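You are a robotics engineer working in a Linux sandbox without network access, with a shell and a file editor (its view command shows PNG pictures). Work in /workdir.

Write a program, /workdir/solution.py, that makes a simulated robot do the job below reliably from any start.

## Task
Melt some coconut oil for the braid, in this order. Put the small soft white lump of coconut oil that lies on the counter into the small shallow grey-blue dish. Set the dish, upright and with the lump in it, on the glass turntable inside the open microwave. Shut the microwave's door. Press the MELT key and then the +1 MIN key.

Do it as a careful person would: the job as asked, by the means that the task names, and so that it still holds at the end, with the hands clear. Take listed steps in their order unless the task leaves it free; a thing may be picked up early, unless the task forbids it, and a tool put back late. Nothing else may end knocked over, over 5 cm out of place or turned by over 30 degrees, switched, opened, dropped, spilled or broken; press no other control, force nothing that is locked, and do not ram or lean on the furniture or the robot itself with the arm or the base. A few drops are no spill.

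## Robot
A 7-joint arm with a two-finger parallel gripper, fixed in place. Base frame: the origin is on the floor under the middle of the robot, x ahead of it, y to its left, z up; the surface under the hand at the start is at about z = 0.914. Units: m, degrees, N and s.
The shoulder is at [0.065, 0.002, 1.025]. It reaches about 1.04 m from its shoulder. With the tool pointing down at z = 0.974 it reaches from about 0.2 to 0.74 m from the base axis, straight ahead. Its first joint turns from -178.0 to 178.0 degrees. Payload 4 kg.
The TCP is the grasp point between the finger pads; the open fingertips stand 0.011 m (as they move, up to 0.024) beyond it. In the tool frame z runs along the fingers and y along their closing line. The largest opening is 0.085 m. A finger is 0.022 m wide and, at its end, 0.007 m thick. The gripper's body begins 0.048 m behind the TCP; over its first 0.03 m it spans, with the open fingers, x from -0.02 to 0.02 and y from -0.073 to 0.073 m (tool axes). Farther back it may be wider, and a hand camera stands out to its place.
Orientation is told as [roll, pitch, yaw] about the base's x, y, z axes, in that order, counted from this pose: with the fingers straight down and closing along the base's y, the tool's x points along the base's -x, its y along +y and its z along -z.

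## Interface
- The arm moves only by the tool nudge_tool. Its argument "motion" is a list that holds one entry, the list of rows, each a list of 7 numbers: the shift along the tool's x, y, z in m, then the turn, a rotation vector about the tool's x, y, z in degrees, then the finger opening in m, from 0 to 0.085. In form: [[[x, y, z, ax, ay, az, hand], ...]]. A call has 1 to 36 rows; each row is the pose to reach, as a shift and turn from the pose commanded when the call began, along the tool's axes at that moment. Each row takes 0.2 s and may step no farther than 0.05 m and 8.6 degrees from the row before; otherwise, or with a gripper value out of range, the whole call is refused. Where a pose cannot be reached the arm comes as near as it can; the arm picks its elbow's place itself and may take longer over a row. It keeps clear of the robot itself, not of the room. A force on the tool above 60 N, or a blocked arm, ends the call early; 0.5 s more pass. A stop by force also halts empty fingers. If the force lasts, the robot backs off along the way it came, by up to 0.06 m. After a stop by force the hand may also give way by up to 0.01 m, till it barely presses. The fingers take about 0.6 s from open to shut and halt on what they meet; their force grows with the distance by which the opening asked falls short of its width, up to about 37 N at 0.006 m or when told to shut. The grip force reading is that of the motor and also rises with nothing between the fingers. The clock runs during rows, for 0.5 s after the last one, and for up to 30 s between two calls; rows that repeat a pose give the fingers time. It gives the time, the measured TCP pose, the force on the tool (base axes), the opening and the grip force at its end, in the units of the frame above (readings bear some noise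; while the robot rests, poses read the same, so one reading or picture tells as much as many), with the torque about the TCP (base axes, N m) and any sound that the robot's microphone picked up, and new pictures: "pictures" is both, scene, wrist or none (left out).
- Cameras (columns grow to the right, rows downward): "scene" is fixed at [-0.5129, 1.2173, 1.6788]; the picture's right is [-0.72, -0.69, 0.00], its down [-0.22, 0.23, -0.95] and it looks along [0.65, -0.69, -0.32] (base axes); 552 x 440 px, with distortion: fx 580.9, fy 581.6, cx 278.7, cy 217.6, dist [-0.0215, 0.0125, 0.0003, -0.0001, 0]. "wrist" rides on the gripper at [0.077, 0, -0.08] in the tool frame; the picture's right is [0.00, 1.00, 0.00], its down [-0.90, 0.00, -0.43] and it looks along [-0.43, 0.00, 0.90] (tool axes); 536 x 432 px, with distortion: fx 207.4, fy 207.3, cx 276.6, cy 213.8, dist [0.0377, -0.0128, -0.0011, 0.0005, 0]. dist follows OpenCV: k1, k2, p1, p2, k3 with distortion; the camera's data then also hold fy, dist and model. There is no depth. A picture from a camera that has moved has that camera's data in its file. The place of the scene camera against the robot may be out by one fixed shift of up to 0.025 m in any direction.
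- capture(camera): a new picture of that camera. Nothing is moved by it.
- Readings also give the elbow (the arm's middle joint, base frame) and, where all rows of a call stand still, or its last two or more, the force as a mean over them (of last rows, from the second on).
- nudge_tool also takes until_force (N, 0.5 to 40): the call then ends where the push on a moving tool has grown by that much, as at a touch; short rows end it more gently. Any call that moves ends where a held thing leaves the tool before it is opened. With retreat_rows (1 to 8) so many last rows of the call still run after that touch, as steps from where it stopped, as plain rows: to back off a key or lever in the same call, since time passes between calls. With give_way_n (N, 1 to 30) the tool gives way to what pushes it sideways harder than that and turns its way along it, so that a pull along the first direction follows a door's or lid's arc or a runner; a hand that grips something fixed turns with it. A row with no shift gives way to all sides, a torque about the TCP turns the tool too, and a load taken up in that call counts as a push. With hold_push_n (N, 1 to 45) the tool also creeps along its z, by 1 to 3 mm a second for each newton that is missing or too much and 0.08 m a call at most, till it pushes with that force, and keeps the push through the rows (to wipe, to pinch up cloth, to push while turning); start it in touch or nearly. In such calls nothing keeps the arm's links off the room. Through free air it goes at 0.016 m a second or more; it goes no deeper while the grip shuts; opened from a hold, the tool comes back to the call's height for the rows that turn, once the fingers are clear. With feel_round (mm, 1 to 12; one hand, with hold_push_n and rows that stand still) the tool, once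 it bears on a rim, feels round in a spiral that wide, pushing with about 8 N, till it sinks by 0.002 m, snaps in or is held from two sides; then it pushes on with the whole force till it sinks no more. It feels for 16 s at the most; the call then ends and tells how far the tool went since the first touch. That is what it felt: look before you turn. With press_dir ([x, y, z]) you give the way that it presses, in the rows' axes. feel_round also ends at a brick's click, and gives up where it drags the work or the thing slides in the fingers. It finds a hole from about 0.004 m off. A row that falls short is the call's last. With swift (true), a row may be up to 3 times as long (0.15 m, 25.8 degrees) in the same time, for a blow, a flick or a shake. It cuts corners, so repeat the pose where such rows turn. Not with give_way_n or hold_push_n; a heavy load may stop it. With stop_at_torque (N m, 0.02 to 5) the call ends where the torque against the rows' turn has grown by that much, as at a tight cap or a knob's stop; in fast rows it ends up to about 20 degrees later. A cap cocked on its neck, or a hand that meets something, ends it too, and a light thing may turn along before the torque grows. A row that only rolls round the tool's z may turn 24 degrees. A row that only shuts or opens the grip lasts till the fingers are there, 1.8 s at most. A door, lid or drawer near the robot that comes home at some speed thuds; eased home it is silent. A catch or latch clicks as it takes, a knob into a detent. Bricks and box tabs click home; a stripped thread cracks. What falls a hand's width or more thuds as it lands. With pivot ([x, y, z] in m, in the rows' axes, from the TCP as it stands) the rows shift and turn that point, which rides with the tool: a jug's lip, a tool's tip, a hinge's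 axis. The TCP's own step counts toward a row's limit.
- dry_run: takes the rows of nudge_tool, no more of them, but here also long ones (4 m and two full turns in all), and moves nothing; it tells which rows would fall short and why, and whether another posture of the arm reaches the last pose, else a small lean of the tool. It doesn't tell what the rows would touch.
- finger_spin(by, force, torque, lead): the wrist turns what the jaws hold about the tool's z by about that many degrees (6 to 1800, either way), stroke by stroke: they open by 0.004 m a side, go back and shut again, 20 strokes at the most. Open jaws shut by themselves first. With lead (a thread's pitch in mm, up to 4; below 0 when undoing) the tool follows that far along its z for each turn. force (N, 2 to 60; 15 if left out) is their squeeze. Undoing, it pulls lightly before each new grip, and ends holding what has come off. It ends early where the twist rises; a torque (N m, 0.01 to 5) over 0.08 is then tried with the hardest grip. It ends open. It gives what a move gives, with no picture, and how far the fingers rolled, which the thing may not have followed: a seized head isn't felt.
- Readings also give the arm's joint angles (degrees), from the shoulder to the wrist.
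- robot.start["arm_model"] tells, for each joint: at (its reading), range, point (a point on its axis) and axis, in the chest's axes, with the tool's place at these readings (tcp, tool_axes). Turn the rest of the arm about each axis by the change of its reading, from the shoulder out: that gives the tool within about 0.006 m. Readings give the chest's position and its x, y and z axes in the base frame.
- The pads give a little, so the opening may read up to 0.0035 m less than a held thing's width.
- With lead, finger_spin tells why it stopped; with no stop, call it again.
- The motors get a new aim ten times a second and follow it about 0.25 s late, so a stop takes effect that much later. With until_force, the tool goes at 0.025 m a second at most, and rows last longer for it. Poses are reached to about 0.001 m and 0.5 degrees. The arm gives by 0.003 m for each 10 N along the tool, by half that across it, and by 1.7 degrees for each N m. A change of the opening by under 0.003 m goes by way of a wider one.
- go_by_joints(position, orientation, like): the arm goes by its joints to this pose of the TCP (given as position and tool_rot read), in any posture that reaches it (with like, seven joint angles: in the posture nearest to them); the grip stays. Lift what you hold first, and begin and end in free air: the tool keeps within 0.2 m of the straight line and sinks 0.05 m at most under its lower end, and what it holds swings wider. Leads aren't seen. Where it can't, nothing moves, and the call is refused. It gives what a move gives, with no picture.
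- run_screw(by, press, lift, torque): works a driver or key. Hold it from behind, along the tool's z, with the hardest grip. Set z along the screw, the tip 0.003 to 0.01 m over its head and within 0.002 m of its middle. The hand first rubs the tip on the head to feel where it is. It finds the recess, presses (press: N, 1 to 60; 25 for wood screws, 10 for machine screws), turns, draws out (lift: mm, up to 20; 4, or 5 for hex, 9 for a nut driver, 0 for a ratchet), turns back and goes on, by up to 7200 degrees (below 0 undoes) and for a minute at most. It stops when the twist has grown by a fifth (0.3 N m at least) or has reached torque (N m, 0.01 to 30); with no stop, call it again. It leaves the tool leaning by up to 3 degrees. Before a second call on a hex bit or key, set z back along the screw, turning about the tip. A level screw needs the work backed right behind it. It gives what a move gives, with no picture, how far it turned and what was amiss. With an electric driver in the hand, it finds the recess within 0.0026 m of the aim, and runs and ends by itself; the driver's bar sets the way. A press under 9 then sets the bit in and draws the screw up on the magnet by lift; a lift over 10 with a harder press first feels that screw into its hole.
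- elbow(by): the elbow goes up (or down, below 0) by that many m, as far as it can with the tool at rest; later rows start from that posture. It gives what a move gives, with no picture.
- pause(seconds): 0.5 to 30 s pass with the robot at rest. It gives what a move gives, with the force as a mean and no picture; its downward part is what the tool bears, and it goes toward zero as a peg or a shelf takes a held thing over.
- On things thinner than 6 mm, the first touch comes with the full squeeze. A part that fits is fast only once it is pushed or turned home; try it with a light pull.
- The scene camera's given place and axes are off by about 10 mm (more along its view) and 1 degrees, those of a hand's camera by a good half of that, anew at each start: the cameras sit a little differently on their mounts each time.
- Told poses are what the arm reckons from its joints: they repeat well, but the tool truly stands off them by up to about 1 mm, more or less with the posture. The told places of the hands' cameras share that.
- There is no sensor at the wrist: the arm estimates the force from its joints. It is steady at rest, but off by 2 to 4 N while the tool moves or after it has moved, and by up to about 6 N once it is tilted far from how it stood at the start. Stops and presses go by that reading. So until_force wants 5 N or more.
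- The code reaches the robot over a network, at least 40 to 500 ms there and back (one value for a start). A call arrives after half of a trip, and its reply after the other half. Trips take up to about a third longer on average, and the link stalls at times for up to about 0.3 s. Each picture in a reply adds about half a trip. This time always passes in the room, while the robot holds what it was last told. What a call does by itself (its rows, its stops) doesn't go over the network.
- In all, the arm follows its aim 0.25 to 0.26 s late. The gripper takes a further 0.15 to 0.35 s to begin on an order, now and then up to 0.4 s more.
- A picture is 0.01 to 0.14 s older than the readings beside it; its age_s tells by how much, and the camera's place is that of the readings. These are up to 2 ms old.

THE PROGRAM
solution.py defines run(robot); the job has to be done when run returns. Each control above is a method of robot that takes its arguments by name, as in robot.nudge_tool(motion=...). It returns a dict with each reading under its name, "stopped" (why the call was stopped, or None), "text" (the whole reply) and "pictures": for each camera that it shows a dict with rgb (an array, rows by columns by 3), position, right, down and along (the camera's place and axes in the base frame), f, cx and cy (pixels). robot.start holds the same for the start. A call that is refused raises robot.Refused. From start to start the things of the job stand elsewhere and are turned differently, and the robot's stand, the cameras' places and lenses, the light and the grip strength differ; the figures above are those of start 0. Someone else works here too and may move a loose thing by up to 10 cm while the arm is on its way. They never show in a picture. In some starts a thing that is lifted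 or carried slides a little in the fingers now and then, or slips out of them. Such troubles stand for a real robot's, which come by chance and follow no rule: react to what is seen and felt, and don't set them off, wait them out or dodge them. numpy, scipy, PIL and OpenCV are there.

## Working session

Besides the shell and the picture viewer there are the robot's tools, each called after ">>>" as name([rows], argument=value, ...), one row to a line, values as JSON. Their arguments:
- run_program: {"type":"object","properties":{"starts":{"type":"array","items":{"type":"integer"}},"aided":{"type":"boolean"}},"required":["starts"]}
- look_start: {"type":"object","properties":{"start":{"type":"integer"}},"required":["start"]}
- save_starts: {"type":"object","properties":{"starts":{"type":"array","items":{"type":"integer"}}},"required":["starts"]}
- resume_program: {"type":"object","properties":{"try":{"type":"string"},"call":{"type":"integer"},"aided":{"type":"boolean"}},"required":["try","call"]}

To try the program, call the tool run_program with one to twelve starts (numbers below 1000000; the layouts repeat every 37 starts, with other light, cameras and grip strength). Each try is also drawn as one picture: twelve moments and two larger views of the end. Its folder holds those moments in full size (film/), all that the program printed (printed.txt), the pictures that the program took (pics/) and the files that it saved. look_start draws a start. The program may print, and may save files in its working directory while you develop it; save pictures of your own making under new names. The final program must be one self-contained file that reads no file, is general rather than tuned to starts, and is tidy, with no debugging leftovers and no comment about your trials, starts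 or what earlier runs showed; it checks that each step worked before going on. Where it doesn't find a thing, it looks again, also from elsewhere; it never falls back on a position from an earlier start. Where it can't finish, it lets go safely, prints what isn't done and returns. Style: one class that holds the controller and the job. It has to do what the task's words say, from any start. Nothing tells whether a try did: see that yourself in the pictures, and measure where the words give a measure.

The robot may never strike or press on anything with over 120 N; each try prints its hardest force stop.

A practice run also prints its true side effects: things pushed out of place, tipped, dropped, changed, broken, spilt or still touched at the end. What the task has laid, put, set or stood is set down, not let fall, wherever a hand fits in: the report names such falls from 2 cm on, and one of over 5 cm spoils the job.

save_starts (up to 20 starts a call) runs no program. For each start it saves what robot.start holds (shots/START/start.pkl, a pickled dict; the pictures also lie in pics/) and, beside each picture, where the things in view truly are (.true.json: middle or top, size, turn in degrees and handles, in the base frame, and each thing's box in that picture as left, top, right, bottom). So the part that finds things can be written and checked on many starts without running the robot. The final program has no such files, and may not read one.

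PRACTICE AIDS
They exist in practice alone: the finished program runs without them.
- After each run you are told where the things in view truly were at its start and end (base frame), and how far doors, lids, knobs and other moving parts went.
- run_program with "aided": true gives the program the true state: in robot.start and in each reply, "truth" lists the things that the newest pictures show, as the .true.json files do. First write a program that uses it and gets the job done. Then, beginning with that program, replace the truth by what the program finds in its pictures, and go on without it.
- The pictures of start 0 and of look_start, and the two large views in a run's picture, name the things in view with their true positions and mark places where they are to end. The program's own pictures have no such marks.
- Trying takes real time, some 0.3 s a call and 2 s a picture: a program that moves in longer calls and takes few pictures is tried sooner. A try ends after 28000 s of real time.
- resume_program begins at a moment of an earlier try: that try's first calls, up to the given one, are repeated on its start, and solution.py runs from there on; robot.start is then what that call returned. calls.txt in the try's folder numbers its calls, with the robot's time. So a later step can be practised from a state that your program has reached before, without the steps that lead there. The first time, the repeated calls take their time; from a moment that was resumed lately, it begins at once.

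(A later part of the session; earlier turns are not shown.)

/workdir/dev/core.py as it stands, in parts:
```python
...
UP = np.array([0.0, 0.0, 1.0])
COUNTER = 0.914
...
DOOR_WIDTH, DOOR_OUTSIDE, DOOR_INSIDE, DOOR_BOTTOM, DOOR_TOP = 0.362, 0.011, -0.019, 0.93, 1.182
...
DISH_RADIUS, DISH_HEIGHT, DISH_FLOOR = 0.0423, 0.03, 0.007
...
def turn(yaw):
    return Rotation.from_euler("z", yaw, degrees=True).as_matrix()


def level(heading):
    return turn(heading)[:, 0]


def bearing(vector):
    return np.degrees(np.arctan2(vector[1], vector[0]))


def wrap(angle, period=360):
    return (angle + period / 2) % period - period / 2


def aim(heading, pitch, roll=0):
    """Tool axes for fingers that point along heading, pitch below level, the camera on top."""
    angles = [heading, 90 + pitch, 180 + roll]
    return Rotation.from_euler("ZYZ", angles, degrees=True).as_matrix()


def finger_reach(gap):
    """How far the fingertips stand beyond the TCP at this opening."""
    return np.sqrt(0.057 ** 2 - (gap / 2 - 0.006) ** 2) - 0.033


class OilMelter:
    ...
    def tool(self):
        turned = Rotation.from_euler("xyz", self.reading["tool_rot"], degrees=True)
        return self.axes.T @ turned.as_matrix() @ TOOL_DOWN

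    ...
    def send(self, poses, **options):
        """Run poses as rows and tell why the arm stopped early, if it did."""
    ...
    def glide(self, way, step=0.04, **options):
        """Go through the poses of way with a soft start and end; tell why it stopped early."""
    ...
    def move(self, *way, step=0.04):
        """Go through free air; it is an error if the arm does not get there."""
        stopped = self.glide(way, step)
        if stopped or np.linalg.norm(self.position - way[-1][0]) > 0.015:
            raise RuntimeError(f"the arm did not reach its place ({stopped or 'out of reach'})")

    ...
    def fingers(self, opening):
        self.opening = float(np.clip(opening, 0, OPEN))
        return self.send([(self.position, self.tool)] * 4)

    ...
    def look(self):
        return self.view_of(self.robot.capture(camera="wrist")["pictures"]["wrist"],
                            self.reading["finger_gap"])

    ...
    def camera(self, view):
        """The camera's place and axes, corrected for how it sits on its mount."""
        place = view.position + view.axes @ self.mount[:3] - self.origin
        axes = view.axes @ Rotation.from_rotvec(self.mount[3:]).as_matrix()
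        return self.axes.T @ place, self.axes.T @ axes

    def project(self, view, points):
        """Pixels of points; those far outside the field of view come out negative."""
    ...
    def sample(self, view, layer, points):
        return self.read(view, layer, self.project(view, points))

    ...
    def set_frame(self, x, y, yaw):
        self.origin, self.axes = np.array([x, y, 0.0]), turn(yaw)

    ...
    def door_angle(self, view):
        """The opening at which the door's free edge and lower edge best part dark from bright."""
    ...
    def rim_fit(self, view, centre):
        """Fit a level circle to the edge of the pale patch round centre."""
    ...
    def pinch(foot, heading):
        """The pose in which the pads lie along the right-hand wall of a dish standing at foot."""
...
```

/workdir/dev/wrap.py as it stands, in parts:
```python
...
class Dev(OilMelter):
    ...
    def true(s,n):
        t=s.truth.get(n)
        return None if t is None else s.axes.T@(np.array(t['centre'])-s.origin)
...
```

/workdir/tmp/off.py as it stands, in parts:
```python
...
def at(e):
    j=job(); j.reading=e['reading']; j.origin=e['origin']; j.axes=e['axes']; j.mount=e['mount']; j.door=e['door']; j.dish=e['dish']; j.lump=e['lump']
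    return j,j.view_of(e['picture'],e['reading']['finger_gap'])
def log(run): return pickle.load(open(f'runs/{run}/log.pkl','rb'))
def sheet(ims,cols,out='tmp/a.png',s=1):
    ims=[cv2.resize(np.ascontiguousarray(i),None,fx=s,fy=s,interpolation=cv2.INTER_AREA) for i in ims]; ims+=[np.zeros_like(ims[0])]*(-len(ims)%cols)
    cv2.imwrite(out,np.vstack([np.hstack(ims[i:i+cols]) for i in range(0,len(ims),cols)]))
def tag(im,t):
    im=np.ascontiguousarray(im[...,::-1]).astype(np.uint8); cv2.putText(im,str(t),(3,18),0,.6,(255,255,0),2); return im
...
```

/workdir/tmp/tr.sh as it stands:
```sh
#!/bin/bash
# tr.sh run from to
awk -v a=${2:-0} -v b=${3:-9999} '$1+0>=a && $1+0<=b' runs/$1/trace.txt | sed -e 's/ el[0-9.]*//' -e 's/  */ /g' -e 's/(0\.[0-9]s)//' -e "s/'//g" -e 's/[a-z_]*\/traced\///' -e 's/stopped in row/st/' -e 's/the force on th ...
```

View /workdir/tmp/a.png

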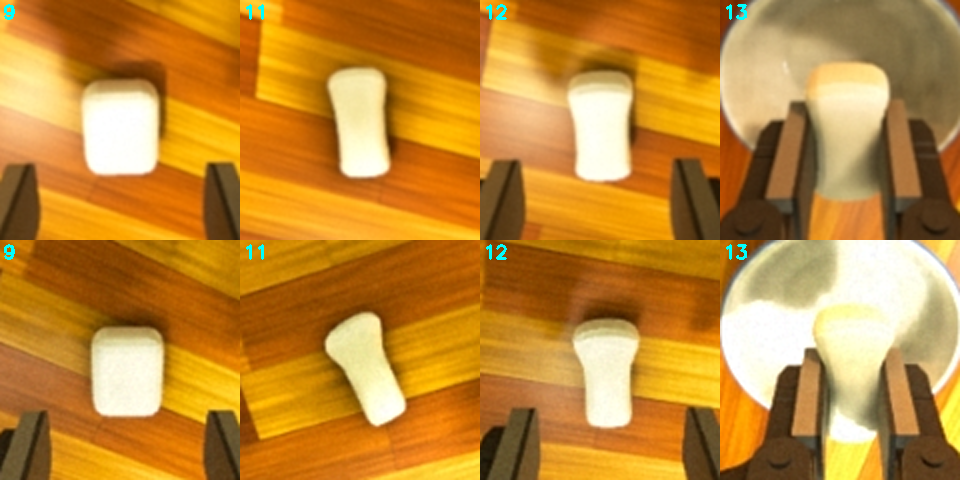

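```bash
cd /workdir && cat > dev/x1.py <<'E'

def run(robot):
    d=Dev(robot); d.door=80
    def lump():
        d.look(); l=d.truth['coconut oil lump']; c=np.array(l['corners']); a,b=c[1]-c[0],c[2]-c[1]
        if np.linalg.norm(a)<np.linalg.norm(b): a,b=b,a
        return np.array(l['centre']),bearing(a),l['top_z'],np.linalg.norm(a),np.linalg.norm(b)
    c=np.array(d.truth['coconut oil lump']['centre'])
    d.move((c+[0,0,.12],d.tool))
    V={0:[(.008,0,.0246)]*4+[(.010,0,.0243)]*3,1:[(.006,90,.032)]*4+[(.009,90,.0315)]*3,2:[(.004,0,.0246)]*4}[{0.1:0,0.0:1}.get(robot.start['tool_rot'][2],2) if abs(c[0]-.389)<.002 else 2]
    for tip,rot,ask in V:
        c,h,top,L,W=lump(); t=aim(wrap(h+rot-45,180)+45,90); g=np.r_[c[:2],COUNTER+tip+finger_reach(ask)]
        d.opening=ask+.02; d.move((g+.03*UP,t)); d.move((g,t),step=.008); d.fingers(ask); f=d.reading['grip_force']
        st=d.glide([(g+.04*UP,t)],step=.012); z=lump()[0][2]; f2=d.reading['grip_force']
        d.glide([(g+.001*UP,t)],step=.008); d.fingers(ask+.008); d.opening+=.006; d.move((d.position+.003*UP,t)); c1=lump()[0]
        d.move((d.position+.035*UP,t),step=.015); c2,_,top2,_,_=lump()
        print(tip,rot,'size %.3f %.3f top %.3f'%(L,W,top),'F',f,f2,'z',z,st,'open',1000*t.T@(c1-c),'up',1000*t.T@(c2-c),top2)
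E
cat dev/core.py dev/wrap.py dev/x1.py > solution.py
```

```text
(no output)
```

>>> run_program(starts=[0,1,3], aided=true)

```text
start 0: the program ran to its end; ended at 121 s after 86 calls; force stops 0; side effects: none; picture: runs/015_start0/film.png
truly, at the start (base frame, m): coconut oil lump middle [0.389, 0.247, 0.922]; melting dish middle [0.47, 0.167, 0.929], turned -135.0 degrees; plate glass top [1.007, -0.16, 0.96], turned -135.0 degrees; microwave door middle [0.87, 0.184, 1.055], turned to 80.0 degrees (shut 0.0, open 100.0); pizza key middle [0.707, -0.209, 1.092], slid to -0.0 (shut 0.0, open 0.002); veg key middle [0.707, -0.209, 1.078], slid to -0.0 (shut 0.0, open 0.002); stop key middle [0.737, -0.179, 0.985], slid to -0.0 (shut 0.0, open 0.002); door release button middle [0.721, -0.193, 0.956], slid to -0.0 (shut 0.0, open 0.005)
truly, at the end (base frame, m): coconut oil lump middle [0.369, 0.253, 0.922]; melting dish middle [0.47, 0.167, 0.929], turned -135.0 degrees; plate glass top [1.007, -0.16, 0.96], turned -135.0 degrees; microwave door middle [0.87, 0.184, 1.055], turned to 80.0 degrees (shut 0.0, open 100.0); mug middle [0.572, 0.389, 0.961], turned 15.0 degrees; oil dish middle [0.448, 0.513, 0.937], turned -135.0 degrees; oil brush middle [0.579, 0.51, 0.918], turned -132.0 degrees; coconut oil lid middle [0.342, 0.605, 0.991], turned -45.0 degrees; coconut oil jar middle [0.342, 0.605, 0.954], turned -45.0 degrees; teaspoon middle [0.317, 0.672, 0.921], turned -131.0 degrees
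truly, parts that move: microwave door turns from 0 (shut) to 100 (open) degrees: 80 at the start, 80 to 80 on the way, 80 at the end; pizza key slides from 0 (shut) to 2 (open) mm: -0 at the start, -0 to -0 on the way, -0 at the end; veg key slides from 0 (shut) to 2 (open) mm: -0 at the start, -0 to -0 on the way, -0 at the end; stop key slides from 0 (shut) to 2 (open) mm: -0 at the start, -0 to -0 on the way, -0 at the end; door release button slides from 0 (shut) to 5 (open) mm: -0 at the start, -0 to -0 on the way, -0 at the end; second kitchen chest drawer slides from 0 (shut) to 455 (open) mm: 0 at the start, 0 to 0 on the way, 0 at the end
0.008 0 size 0.030 0.021 top 0.930 F 2.1 1.5 z 0.961 None open [0. 0. 0.] up [0. 0. 0.] 0.93
0.008 0 size 0.030 0.022 top 0.930 F 1.1 0.7 z 0.962 None open [-0.6054  1.2781 -0.    ] up [-0.6054  1.2781 -0.    ] 0.93
0.008 0 size 0.031 0.021 top 0.930 F 0.8 0.3 z 0.961 None open [-0.2608  5.3788 -0.    ] up [-0.2608  5.3788 -0.    ] 0.93
0.008 0 size 0.030 0.022 top 0.930 F 0.1 0.5 z 0.962 None open [-0.6054  1.2781 -0.    ] up [-0.6054  1.2781 -0.    ] 0.93
0.01 0 size 0.029 0.022 top 0.930 F 0.2 0.1 z 0.922 None open [0. 0. 0.] up [0. 0. 0.] 0.93
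0.01 0 size 0.030 0.022 top 0.930 F 0.1 0.1 z 0.922 None open [ 0.1345 -8.5429 -1.    ] up [  0.2691 -31.952    0.    ] 0.93
0.01 0 size 0.030 0.021 top 0.930 F 0.6 0.0 z 0.922 None open [0.0673 3.1616 0.    ] up [0.0673 3.1616 0.    ] 0.93

start 1: the program crashed; ended at 8 s after 4 calls; force stops 0; side effects: none; picture: runs/015_start1/film.png
truly, at the start (base frame, m): coconut oil lump middle [0.389, 0.247, 0.922]; melting dish middle [0.46, 0.132, 0.929], turned 135.0 degrees; plate glass top [1.007, -0.16, 0.96], turned -135.0 degrees; microwave door middle [0.87, 0.184, 1.055], turned to 80.0 degrees (shut 0.0, open 100.0); veg key middle [0.707, -0.209, 1.078], slid to -0.0 (shut 0.0, open 0.002); seven key middle [0.737, -0.179, 1.0], slid to -0.0 (shut 0.0, open 0.002); stop key middle [0.737, -0.179, 0.985], slid to -0.0 (shut 0.0, open 0.002); door release button middle [0.721, -0.193, 0.956], slid to -0.0 (shut 0.0, open 0.005)
truly, at the end (base frame, m): coconut oil lump middle [0.389, 0.247, 0.922]; melting dish middle [0.46, 0.132, 0.929], turned 135.0 degrees; plate glass top [1.007, -0.16, 0.96], turned -135.0 degrees; microwave door middle [0.87, 0.184, 1.055], turned to 80.0 degrees (shut 0.0, open 100.0); mug middle [0.57, 0.391, 0.961], turned 15.0 degrees; oil dish middle [0.446, 0.515, 0.937], turned -135.0 degrees; oil brush middle [0.577, 0.512, 0.918], turned -132.0 degrees
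truly, parts that move: microwave door turns from 0 (shut) to 100 (open) degrees: 80 at the start, 80 to 80 on the way, 80 at the end; veg key slides from 0 (shut) to 2 (open) mm: -0 at the start, -0 to -0 on the way, -0 at the end; seven key slides from 0 (shut) to 2 (open) mm: -0 at the start, -0 to -0 on the way, -0 at the end; stop key slides from 0 (shut) to 2 (open) mm: -0 at the start, -0 to -0 on the way, -0 at the end; door release button slides from 0 (shut) to 5 (open) mm: -0 at the start, -0 to -0 on the way, -0 at the end; second kitchen chest drawer slides from 0 (shut) to 455 (open) mm: 0 at the start, 0 to 0 on the way, 0 at the end
Traceback (most recent call last):
  File "solution.py", line 933, in run
    d.opening=ask+.02; d.move((g+.03*UP,t)); d.move((g,t),step=.008); d.fingers(ask); f=d.reading['grip_force']
                       ~~~~~~^^^^^^^^^^^^^^
  File "solution.py", line 182, in move
    raise RuntimeError(f"the arm did not reach its place ({stopped or 'out of reach'})")
RuntimeError: the arm did not reach its place (out of reach)

start 3: the program ran to its end; ended at 78 s after 50 calls; force stops 0; side effects: none; picture: runs/015_start3/film.png
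truly, at the start (base frame, m): coconut oil lump middle [0.318, 0.318, 0.922]; melting dish middle [0.501, 0.072, 0.929], turned -134.0 degrees; plate glass top [0.936, -0.089, 0.96], turned -135.0 degrees; microwave door middle [0.8, 0.254, 1.055], turned to 80.0 degrees (shut 0.0, open 100.0); melt key middle [0.637, -0.138, 1.064], slid to -0.0 (shut 0.0, open 0.002); one minute key middle [0.637, -0.138, 1.05], slid to -0.0 (shut 0.0, open 0.002); pizza key middle [0.637, -0.138, 1.092], slid to -0.0 (shut 0.0, open 0.002); veg key middle [0.637, -0.138, 1.078], slid to -0.0 (shut 0.0, open 0.002); plate key middle [0.652, -0.123, 1.078], slid to -0.0 (shut 0.0, open 0.002); soften key middle [0.652, -0.123, 1.064], slid to -0.0 (shut 0.0, open 0.002); popcorn key middle [0.667, -0.108, 1.092], slid to -0.0 (shut 0.0, open 0.002); thirty second key middle [0.652, -0.123, 1.05], slid to -0.0 (shut 0.0, open 0.002); three key middle [0.636, -0.138, 1.03], slid to -0.0 (shut 0.0, open 0.002); drink key middle [0.667, -0.108, 1.078], slid to -0.0 (shut 0.0, open 0.002); reheat key middle [0.667, -0.108, 1.064], slid to -0.0 (shut 0.0, open 0.002); six key middle [0.636, -0.138, 1.016], slid to -0.0 (shut 0.0, open 0.002)
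truly, at the end (base frame, m): coconut oil lump middle [0.389, 0.291, 0.922]; melting dish middle [0.501, 0.072, 0.929], turned -134.0 degrees; plate glass top [0.936, -0.089, 0.96], turned -135.0 degrees; microwave door middle [0.8, 0.254, 1.055], turned to 80.0 degrees (shut 0.0, open 100.0); melt key middle [0.637, -0.138, 1.064], slid to -0.0 (shut 0.0, open 0.002); one minute key middle [0.637, -0.138, 1.05], slid to -0.0 (shut 0.0, open 0.002); mug middle [0.551, 0.41, 0.961], turned 15.0 degrees; oil dish middle [0.428, 0.534, 0.937], turned -135.0 degrees; oil brush middle [0.559, 0.53, 0.918], turned -132.0 degrees; coconut oil lid middle [0.322, 0.626, 0.991], turned -45.0 degrees; coconut oil jar middle [0.322, 0.626, 0.954], turned -45.0 degrees; coconut oil bottle middle [0.47, 0.732, 0.984], turned -55.0 degrees
truly, parts that move: microwave door turns from 0 (shut) to 100 (open) degrees: 80 at the start, 80 to 80 on the way, 80 at the end; melt key slides from 0 (shut) to 2 (open) mm: -0 at the start, -0 to -0 on the way, -0 at the end; one minute key slides from 0 (shut) to 2 (open) mm: -0 at the start, -0 to -0 on the way, -0 at the end; pizza key slides from 0 (shut) to 2 (open) mm: -0 at the start, -0 to -0 on the way, -0 at the end; veg key slides from 0 (shut) to 2 (open) mm: -0 at the start, -0 to -0 on the way, -0 at the end; plate key slides from 0 (shut) to 2 (open) mm: -0 at the start, -0 to -0 on the way, -0 at the end; soften key slides from 0 (shut) to 2 (open) mm: -0 at the start, -0 to -0 on the way, -0 at the end; popcorn key slides from 0 (shut) to 2 (open) mm: -0 at the start, -0 to -0 on the way, -0 at the end
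0.004 0 size 0.029 0.022 top 0.930 F 1.2 1.7 z 0.962 None open [ 0.4116  6.3111 -1.    ] up [ 0.7203 25.6219  0.    ] 0.93
0.004 0 size 0.030 0.022 top 0.930 F 0.8 0.8 z 0.962 None open [-0.3363 -0.9417 -0.    ] up [-0.3363 -0.9417 -0.    ] 0.93
0.004 0 size 0.030 0.022 top 0.930 F 1.0 1.2 z 0.961 None open [ 0.2031  5.3813 -1.    ] up [ 1.523  25.5867  0.    ] 0.93
0.004 0 size 0.030 0.022 top 0.930 F 0.4 0.4 z 0.962 None open [-0.0332  5.3851 -1.    ] up [ 0.3989 25.6289  0.    ] 0.93
```

```bash
cd /workdir && grep -H "door_angle" runs/013*/trace.txt | cut -c10-60; tmp/tr.sh 013_start35 88 110 260 | grep -v "dishes" | sed -e 's/ J \[[^]]*\]//' | cut -c1-200; for s in 2 3 7 11 13; do echo == $s; tmp/tr.sh 013_start$s 0 999 | grep -A1 "take_dish ->\|carry [0-9]\|load_dish 9 \[ 0.1" | grep "LOOK\|carry [0-9]" | sed -e 's/ J \[[^]]*\]//' -e 's/ F \[[^]]*\]//' -e 's/lump.*//' | paste - - | cut -c1-150; done; python3 - <<'E'
import sys; sys.path.insert(0,'tmp')
from off import *
ims=[]
for r in (2,3,7,11,13,27,35,12):
    L=log(f'013_start{r}'); e=[e for e in L if 'find_micro' in e['who']][-3]; j,v=at(e); j.origin,j.axes,j.mount=L[-1]['origin'],L[-1]['axes'],L[-1]['mount']
    im=tag(v.rgb,r); A=turn(-80)
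    for x in (-DOOR_OUTSIDE,-DOOR_INSIDE):
      for p in j.project(v,np.array([[x,y,z] for y in (-DOOR_WIDTH,-.2,0) for z in (DOOR_BOTTOM,1.05,DOOR_TOP)])@A.T): cv2.circle(im,tuple(p.astype(int)),1,(255,255,0) if x>0 else (0,0,255),-1)
    ims.append(im[40:330,:330]); print(r,j.door_angle(v))
sheet(ims,4)
E
```

```text
start11/trace.txt:  20.9 door_angle -> 75.5  (0.0s)
start12/trace.txt:  18.6 door_angle -> 81.5  (0.0s)
start13/trace.txt:  21.4 door_angle -> 77.5  (0.0s)
start2/trace.txt:  27.2 door_angle -> 78.5  (0.0s)
start27/trace.txt:  22.6 door_angle -> 80.0  (0.0s)
start3/trace.txt:  17.5 door_angle -> 79.0  (0.0s)
start35/trace.txt:  21.7 door_angle -> 80.0  (0.0s)
start7/trace.txt:  21.7 door_angle -> 81.0  (0.0s)
 89.7 take_dish 17 [-0.4801 -0.3479 0.9973] e2.1 F [-0.6, -1.5, 1.2] g 0.0196 0.2 
 89.7 LOOK 11 take_dish dish [-0.418 -0.2998 0.929 ] 0 lump [-0.4222 -0.2814 0.935 ]
 92.1 take_dish 7 [-0.4311 -0.3418 0.978 ] e0.4 F [-0.8, -1.3, 2.5] g 0.0196 0.1 
 92.1 LOOK 12 take_dish dish [-0.418 -0.2998 0.929 ] 0 lump [-0.4222 -0.2814 0.935 ]
 95.2 take_dish 10 [-0.4209 -0.3404 0.9481] e0.4 F [0.1, -0.9, 1.1] g 0.0196 0.0 
 97.3 fingers 4 [-0.4208 -0.3404 0.948 ] e0.1 F [0.0, -0.7, 0.5] g 0.0076 41.5 
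 97.3 take_dish -> 5 
 99.0 carry 5 [-0.4207 -0.3405 0.9632] e0.3 F [-1.0, -1.3, 0.4] g 0.0028 37.3 
 99.0 LOOK 13 carry dish [-0.4116 -0.2991 0.932 ] 5 lump [-0.4095 -0.2927 0.933 ]
 99.0 carry -> True 
 104.5 carry 23 [-0.0622 -0.2319 0.9661] e3.9 F [0.3, 0.0, 1.1] g 0.0 33.4 st 23: the held thing left the tool; the commanded pose is
 104.5 LOOK 14 carry dish [-0.123 -0.2089 0.929 ] 0 lump [-0.1216 -0.2004 0.93 ]
 104.5 carry -> False 
 104.5 Traceback (most recent call last):
== 2
 99.7 carry 5 [-0.3793 -0.2855 0.9624] e1.0 g 0.006 37.7 	 99.7 LOOK 15 carry dish [-0.3875 -0.2455 0.941 ] 1 
 105.0 carry 21 [-0.0582 -0.2296 0.9636] e0.9 g 0.006 37.2 	 105.0 LOOK 16 carry dish [-0.0614 -0.1898 0.942 ] 2 
 107.5 carry 7 [-0.0579 -0.2298 1.0054] e1.4 g 0.006 37.7 	 107.5 LOOK 17 carry dish [-0.0614 -0.1898 0.984 ] 1 
 111.2 carry 13 [ 0.1211 -0.2291 1.0062] e0.7 g 0.006 37.2 	 111.2 LOOK 18 carry dish [ 0.1176 -0.189 0.985 ] 1 
 114.0 LOOK 19 load_dish dish [ 0.1186 -0.188 0.975 ] 1 	
== 3
 96.8 carry 5 [-0.271 -0.4106 0.9624] e1.1 g 0.0064 20.3 	 96.8 LOOK 13 carry dish [-0.2549 -0.3747 0.942 ] 2 
 101.6 carry 19 [-0.0644 -0.2191 0.9624] e1.0 g 0.0064 20.7 	 101.6 LOOK 14 carry dish [-0.0619 -0.1801 0.94 ] 2 
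 104.0 carry 7 [-0.0637 -0.2194 1.0063] e0.9 g 0.0064 20.5 	 104.0 LOOK 15 carry dish [-0.0612 -0.1794 0.984 ] 2 
 107.8 carry 14 [ 0.1247 -0.2198 1.0067] e0.9 g 0.0064 20.5 	 107.8 LOOK 16 carry dish [ 0.1276 -0.18 0.984 ] 2 
 110.4 LOOK 17 load_dish dish [ 0.1269 -0.1793 0.976 ] 2 	
== 7
 124.8 carry 5 [-0.1939 -0.2272 0.9639] e1.3 g 0.0068 30.4 	 124.8 LOOK 17 carry dish [-0.202 -0.1868 0.947 ] 5 
 128.1 carry 11 [-0.0645 -0.2188 0.9626] e0.9 g 0.0068 31.2 	 128.1 LOOK 18 carry dish [-0.062 -0.1774 0.946 ] 4 
 130.6 carry 7 [-0.0648 -0.2199 1.0066] e0.6 g 0.0068 30.0 	 130.6 LOOK 19 carry dish [-0.063 -0.1784 0.989 ] 4 
 134.5 carry 14 [ 0.1254 -0.219 1.0065] e0.5 g 0.0068 31.3 	 134.5 LOOK 20 carry dish [ 0.128 -0.1782 0.99 ] 4 
 137.4 LOOK 21 load_dish dish [ 0.128 -0.1792 0.977 ] 5 	
== 11
 102.3 carry 5 [-0.326 -0.432 0.9626] e0.9 g 0.0061 27.7 	 102.3 LOOK 13 carry dish [-0.3171 -0.3938 0.941 ] 1 
 108.0 carry 21 [-0.0651 -0.22 0.9643] e1.3 g 0.0061 27.4 	 108.0 LOOK 14 carry dish [-0.0636 -0.1804 0.943 ] 0 
 110.9 carry 7 [-0.0654 -0.2188 1.0064] e0.9 g 0.0061 27.8 	 110.9 LOOK 15 carry dish [-0.0636 -0.1789 0.984 ] 1 
 115.2 carry 14 [ 0.1256 -0.219 1.0054] e1.0 g 0.0061 27.6 	 115.2 LOOK 16 carry dish [ 0.1273 -0.1794 0.983 ] 0 
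 118.3 LOOK 17 load_dish dish [ 0.1273 -0.1794 0.975 ] 0 	
== 13
 121.7 carry 5 [-0.2754 -0.2922 0.9629] e0.8 g 0.0064 26.1 	 121.7 LOOK 17 carry dish [-0.2747 -0.2517 0.943 ] 2 
 125.7 carry 16 [-0.0649 -0.2189 0.9632] e0.5 g 0.0064 26.0 	 125.7 LOOK 18 carry dish [-0.0606 -0.178 0.943 ] 2 
 127.8 carry 7 [-0.0645 -0.2192 1.0066] e0.4 g 0.0064 26.6 	 127.8 LOOK 19 carry dish [-0.0606 -0.179 0.986 ] 2 
 131.4 carry 14 [ 0.1253 -0.2201 1.0057] e0.9 g 0.0064 25.9 	 131.4 LOOK 20 carry dish [ 0.1294 -0.1793 0.986 ] 2 
 134.0 LOOK 21 load_dish dish [ 0.1294 -0.1783 0.976 ] 2 	
2 80.5
3 82.0
7 79.5
11 76.5
13 80.5
27 81.0
35 81.0
12 81.5
```

View /workdir/tmp/a.png

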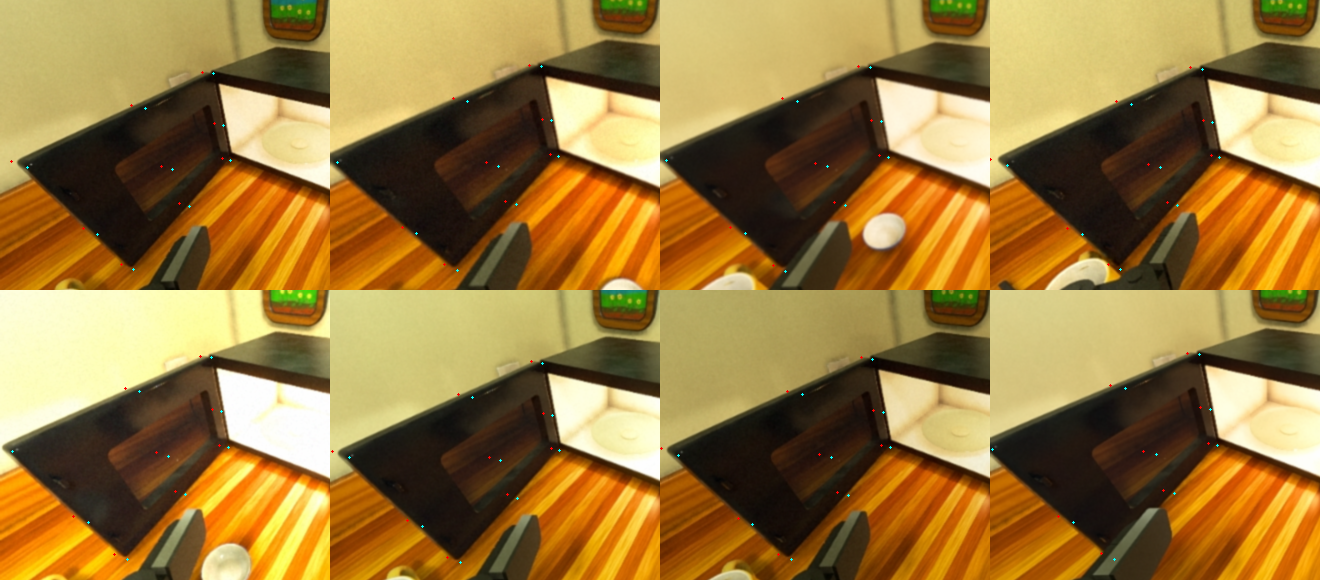

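```bash
cd /workdir && awk '$2>91 && $2<100' runs/013_start35/calls.txt; cat > dev/x1.py <<'E'

def run(robot):
    d=Dev(robot); d.set_frame(1.087,0.012,-45); d.opening=0.02; d.door=80
    def show(t):
        d.look(); l=d.truth['melting dish']
        print(t,d.position,d.reading['finger_gap'],d.reading['grip_force'],d.reading['wrist_force'],'dish',d.true('melting dish'),l['tilt'],l['yaw'],l['foot_top_z'],d.true('coconut oil lump'))
    show('open')
    d.fingers(0); show('shut')
    d.robot.pause(seconds=1); show('wait')
    for dz in (.003,.003,.003,.003,.003):
        d.move((d.position+dz*UP,d.tool),step=.015); show(dz)
    pickle.dump(d.log,open('log.pkl','wb'))
E
cat dev/core.py dev/wrap.py dev/x1.py > solution.py
```

```text
39 92.1 s nudge_tool
40 92.3 s capture
41 95.2 s nudge_tool
42 97.3 s nudge_tool
43 99.0 s nudge_tool
44 99.2 s capture
```

>>> resume_program(try="013_start35", call=41, aided=true)

```text
start 35: the program ran to its end; ended at 110 s after 16 calls; force stops 0; side effects: melt dish is still touched; picture: runs/016_start35/film.png
truly, at the start (base frame, m): coconut oil lump middle [0.46, 0.177, 0.922]; melting dish middle [0.581, 0.094, 0.929], turned 44.0 degrees; microwave door middle [0.941, 0.113, 1.055], turned to 80.0 degrees (shut 0.0, open 100.0); melt key middle [0.778, -0.279, 1.064], slid to -0.0 (shut 0.0, open 0.002); one minute key middle [0.778, -0.279, 1.05], slid to -0.0 (shut 0.0, open 0.002)
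truly, at the end (base frame, m): coconut oil lump middle [0.591, 0.095, 0.935]; melting dish middle [0.584, 0.091, 0.934], turned 36.0 degrees; plate glass top [1.077, -0.231, 0.96], turned -135.0 degrees; microwave door middle [0.941, 0.113, 1.055], turned to 80.0 degrees (shut 0.0, open 100.0); melt key middle [0.778, -0.279, 1.064], slid to -0.0 (shut 0.0, open 0.002); one minute key middle [0.778, -0.279, 1.05], slid to -0.0 (shut 0.0, open 0.002); mug middle [0.716, 0.245, 0.961], turned 15.0 degrees; oil dish middle [0.593, 0.369, 0.937], turned -135.0 degrees; oil brush middle [0.723, 0.366, 0.918], turned -132.0 degrees; coconut oil jar middle [0.486, 0.461, 0.954], turned -45.0 degrees; coconut oil lid middle [0.486, 0.461, 0.991], turned -45.0 degrees; stop key middle [0.808, -0.25, 0.985], slid to -0.0 (shut 0.0, open 0.002); door release button middle [0.792, -0.263, 0.956], slid to -0.0 (shut 0.0, open 0.005); seven key middle [0.808, -0.25, 1.0], slid to -0.0 (shut 0.0, open 0.002); zero key middle [0.793, -0.265, 0.985], slid to -0.0 (shut 0.0, open 0.002); four key middle [0.808, -0.25, 1.016], slid to -0.0 (shut 0.0, open 0.002)
truly, parts that move: microwave door turns from 0 (shut) to 100 (open) degrees: 80 at the start, 80 to 80 on the way, 80 at the end; melt key slides from 0 (shut) to 2 (open) mm: -0 at the start, -0 to -0 on the way, -0 at the end; one minute key slides from 0 (shut) to 2 (open) mm: -0 at the start, -0 to -0 on the way, -0 at the end; popcorn key slides from 0 (shut) to 2 (open) mm: -0 at the start, -0 to -0 on the way, -0 at the end; potato key slides from 0 (shut) to 2 (open) mm: -0 at the start, -0 to -0 on the way, -0 at the end; pizza key slides from 0 (shut) to 2 (open) mm: -0 at the start, -0 to -0 on the way, -0 at the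 end; drink key slides from 0 (shut) to 2 (open) mm: -0 at the start, -0 to -0 on the way, -0 at the end; plate key slides from 0 (shut) to 2 (open) mm: -0 at the start, -0 to -0 on the way, -0 at the end
open [-0.4186 -0.3404  0.9481] 0.0196 0.0 [0.1, -0.9, 1.1] dish [-0.4158 -0.2998  0.929 ] 0 44.0 [0.914, 0.944] [-0.42   -0.2814  0.935 ]
shut [-0.4186 -0.3404  0.9481] 0.0076 41.3 [0.1, -1.3, 0.5] dish [-0.4151 -0.3005  0.931 ] 3 42.0 [0.913, 0.949] [-0.4137 -0.2977  0.932 ]
wait [-0.4186 -0.3404  0.9481] 0.0076 41.3 [0.1, -1.3, 0.5] dish [-0.4151 -0.3005  0.931 ] 3 42.0 [0.913, 0.949] [-0.4137 -0.2977  0.932 ]
0.003 [-0.4185 -0.3403  0.9517] 0.0076 42.1 [0.2, -0.6, -0.5] dish [-0.4151 -0.3005  0.934 ] 3 42.0 [0.916, 0.952] [-0.4137 -0.2977  0.935 ]
0.003 [-0.4185 -0.3402  0.9543] 0.0076 41.9 [0.4, -0.5, -0.7] dish [-0.4151 -0.3005  0.937 ] 3 42.0 [0.919, 0.955] [-0.4144 -0.297   0.938 ]
0.003 [-0.4185 -0.3404  0.9573] 0.0076 41.6 [0.2, -0.3, -0.8] dish [-0.4151 -0.3005  0.94  ] 3 42.0 [0.922, 0.958] [-0.4137 -0.2977  0.941 ]
0.003 [-0.4186 -0.3404  0.9604] 0.004 37.8 [0.0, -0.6, 1.2] dish [-0.4115 -0.2998  0.932 ] 6 36.0 [0.911, 0.952] [-0.4094 -0.292   0.932 ]
0.003 [-0.4184 -0.3403  0.963 ] 0.004 37.6 [0.8, -1.0, 0.3] dish [-0.4115 -0.2998  0.934 ] 6 36.0 [0.914, 0.955] [-0.4094 -0.292   0.935 ]
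```

```bash
cd /workdir && cat > tmp/d1.py <<'E'
from off import *
import glob
runs=[r[5:] for r in sorted(glob.glob('runs/009*')+glob.glob('runs/013*')) if r!='runs/009_start2']
ims=[]
for r in runs:
    L=log(r); n=0; seen=set()
    for i,e in enumerate(L):
        if not e['who'].endswith('close_look'): continue
        j,v=at(e); d=true(j,e,'melting dish'); l=true(j,e,'coconut oil lump')
        if d is None or np.linalg.norm(j.camera(v)[0][:2]-d[:2])>.03: continue
        full=l is not None and np.linalg.norm(l-d)<.04
        if full in seen: continue
        seen.add(full)
        st=np.arange(-.05,.05,.0007); g=d*[1,1,0]+.932*UP+np.stack(np.meshgrid(st,-st,[0]),-1)[:,:,0]
        ims.append(tag(np.stack([j.sample(v,v.rgb[...,c],g)[0] for c in range(3)],-1),r[9:]+'F'*int(full)))
ims2=[]
for r in runs:
    L=log(r)
    for i,e in enumerate(L):
        if e['who'].endswith('load_dish') and L[i+1]['who'].endswith('shut_door') or (r=='013_start11' and i==len(L)-1):
            j,v=at(e); p=j.project(v,np.array([.13,-.18,.975])).astype(int)
            ims2.append(tag(cv2.resize(np.asarray(e['picture']['rgb'])[p[1]-50:p[1]+50,p[0]-50:p[0]+50],ims[0].shape[:2],interpolation=cv2.INTER_CUBIC),r[9:]))
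sheet(ims+ims2,8)
for r in runs:
    L=log(r); out=[]
    for i,e in enumerate(L):
        if e['who'].endswith(('take_dish','carry')) and i<22:
            j,v=at(e); t=j.tool; h=bearing(t[:,2]); 
            foot=j.position-j.pinch(np.zeros(3),h)[0] if e['who'].endswith('carry') else e['dish']
            sp=np.array([level(a) for a in range(0,360,5)]); vis=j.sample(v,v.white,foot+DISH_HEIGHT*UP+np.array([.04,.045])[:,None,None]*sp)[1].all(0).sum()
            f=j.rim_fit(v,foot+DISH_HEIGHT*UP); out.append(f"{e['who'][-4:]}{i} v{vis} "+('None' if f is None else '%d %.0f,%.0f r%.1f'%(f.share*72,*(1000*(f.place-foot)[:2]),1000*f.radius)))
    print(r,' | '.join(out[:6]))
E
python3 tmp/d1.py
```

```text
Traceback (most recent call last):
  File "/workdir/tmp/d1.py", line 20, in <module>
    if e['who'].endswith('load_dish') and L[i+1]['who'].endswith('shut_door') or (r=='013_start11' and i==len(L)-1):
                                          ~^^^^^
IndexError: list index out of range
```

View /workdir/tmp/a.png

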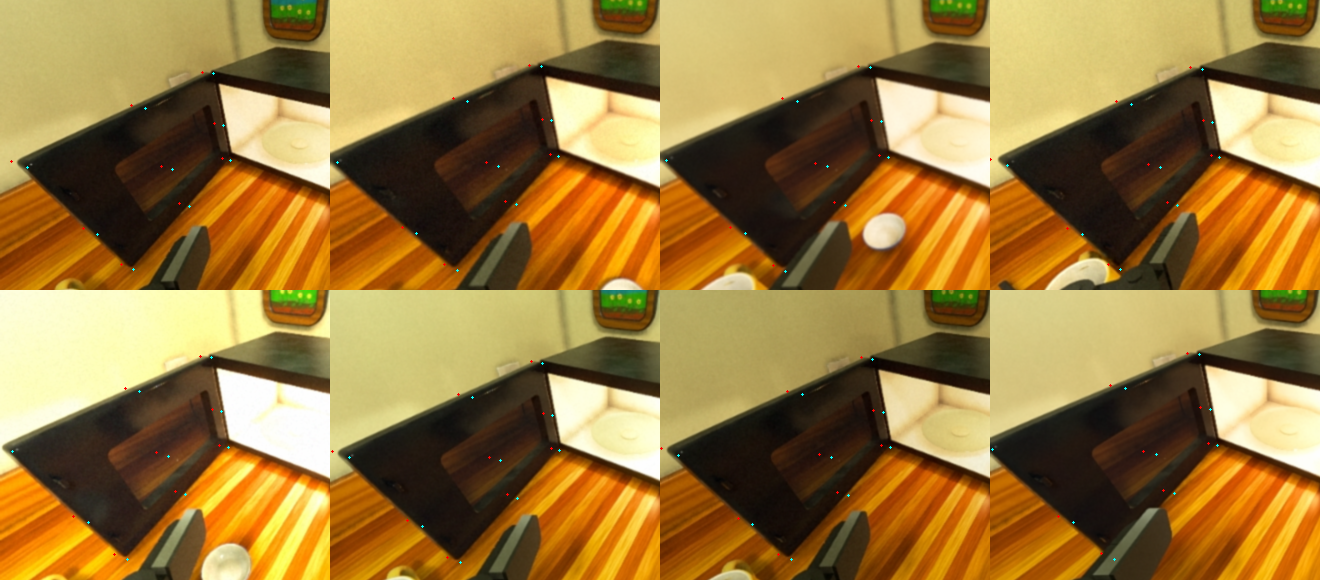

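```bash
cd /workdir && sed -i "s/if e\['who'\].endswith('load_dish') and L\[i+1\].*/if e['who'].endswith('load_dish') and (i==len(L)-1 or L[i+1]['who'].endswith('shut_door')):/" tmp/d1.py && python3 tmp/d1.py
```

```text
009_start0 dish12 v50 47 5,4 r43.0 | dish13 v27 28 0,1 r41.9 | arry14 v28 30 2,5 r42.9 | arry15 v28 30 2,5 r42.8 | arry16 v28 22 1,4 r42.2 | arry17 v28 30 1,3 r42.5
009_start10 dish13 v51 49 3,3 r42.5 | dish14 v26 26 1,0 r41.4 | arry15 v28 29 3,-1 r41.4 | arry16 v27 29 2,-0 r41.6 | arry17 v28 19 2,-0 r40.9 | arry18 v28 28 2,-1 r40.8
013_start11 dish11 v51 49 2,2 r43.0 | dish12 v22 22 1,0 r42.0 | arry13 v28 27 1,-3 r42.1 | arry14 v27 27 2,-2 r42.0 | arry15 v28 22 1,-2 r41.6 | arry16 v27 24 1,-3 r42.0
013_start12 dish11 v46 44 -1,1 r42.8 | dish12 v17 None | dish13 v47 44 -0,0 r42.8 | dish14 v17 None | dish15 v47 42 -0,-0 r42.8 | dish16 v17 None
013_start13 dish15 v50 46 -3,1 r43.2 | dish16 v20 21 1,-1 r42.1 | arry17 v27 25 1,-4 r41.5 | arry18 v27 25 2,-4 r40.9 | arry19 v27 None | arry20 v26 20 -0,-5 r42.1
013_start2 dish13 v53 48 -2,-1 r43.2 | dish14 v23 24 1,0 r42.6 | arry15 v28 26 0,-4 r42.1 | arry16 v28 26 0,-4 r41.9 | arry17 v28 26 0,-3 r42.0 | arry18 v28 26 0,-5 r42.1
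013_start27 dish15 v52 44 0,1 r42.8 | dish16 v27 None | dish17 v51 44 -1,-1 r43.2 | dish18 v25 None | arry19 v29 25 1,-6 r37.0 | arry20 v28 None
013_start3 dish11 v51 49 3,2 r43.3 | dish12 v28 30 1,0 r42.1 | arry13 v28 30 6,0 r41.1 | arry14 v28 30 5,2 r41.0 | arry15 v28 22 5,1 r40.8 | arry16 v28 28 6,1 r40.3
013_start35 dish11 v51 50 1,1 r42.6 | dish12 v26 27 1,1 r42.0 | arry13 v29 26 1,-7 r38.1 | arry14 v29 None
013_start7 dish15 v53 43 -2,-1 r43.7 | dish16 v19 19 0,0 r43.3 | arry17 v26 28 1,3 r44.0 | arry18 v26 28 1,2 r44.2 | arry19 v26 None | arry20 v26 27 1,2 r43.0
```

View /workdir/tmp/a.png

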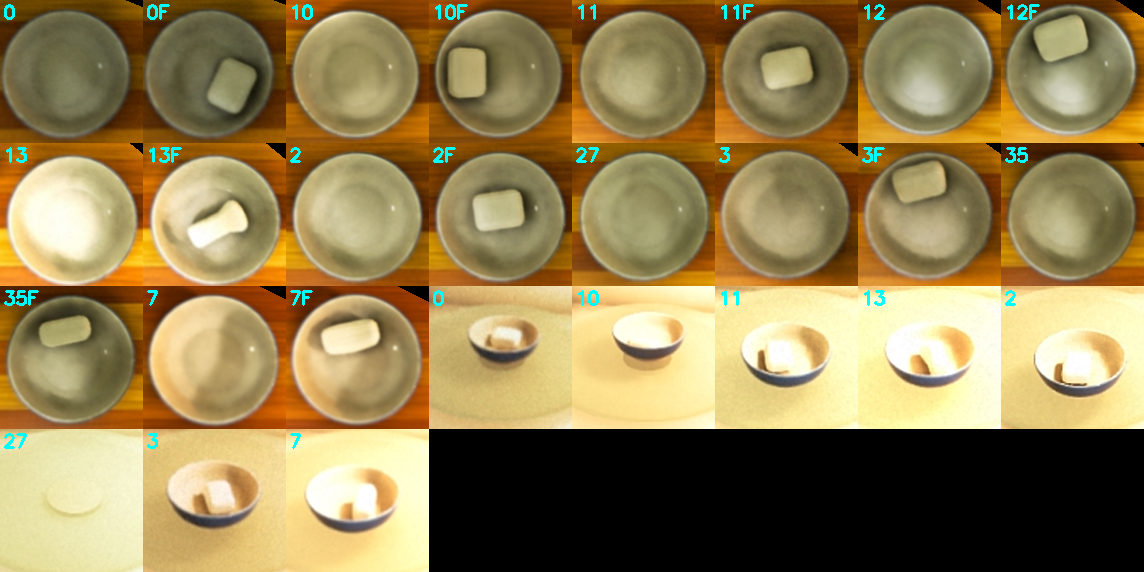

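```bash
cd /workdir && C=$(awk '$2>92.5 && $2<93.3{print $1}' runs/013_start27/calls.txt); echo $C; cat > dev/x1.py <<'E'

def run(robot):
    d=Dev(robot); d.set_frame(0.877,-0.66,-90); d.opening=0.0276; d.door=80
    def show(t):
        d.look(); l=d.truth['coconut oil lump']
        print(t,d.position,d.reading['wrist_force'],'lump in tool',1000*d.tool.T@(d.true('coconut oil lump')-d.position),l['top_z'],d.true('melting dish'))
    p,t=d.position,d.tool; low=np.r_[p[:2],.9514]; show('start')
    d.move((low,t),step=.008); show('low')
    d.glide([(low-.006*UP,t)],step=.003); show('pressed')
    d.move((low+.02*UP,t),step=.008); show('up')
    d.move((low,t),step=.008)
    tw=t@turn(30); d.move((low,tw),step=.02); show('twist')
    d.move((low+.02*UP,tw),step=.008); show('up')
    d.move((low+.006*UP,t),step=.02)
    d.send([(low+.006*UP,t@turn(a)) for a in (22,-2,22,-2,22,0,0)],swift=True); show('shake')
    d.move((low+.02*UP,t),step=.008); show('up')
    pickle.dump(d.log,open('log.pkl','wb'))
E
cat dev/core.py dev/wrap.py dev/x1.py > solution.py
```

```text
44
```

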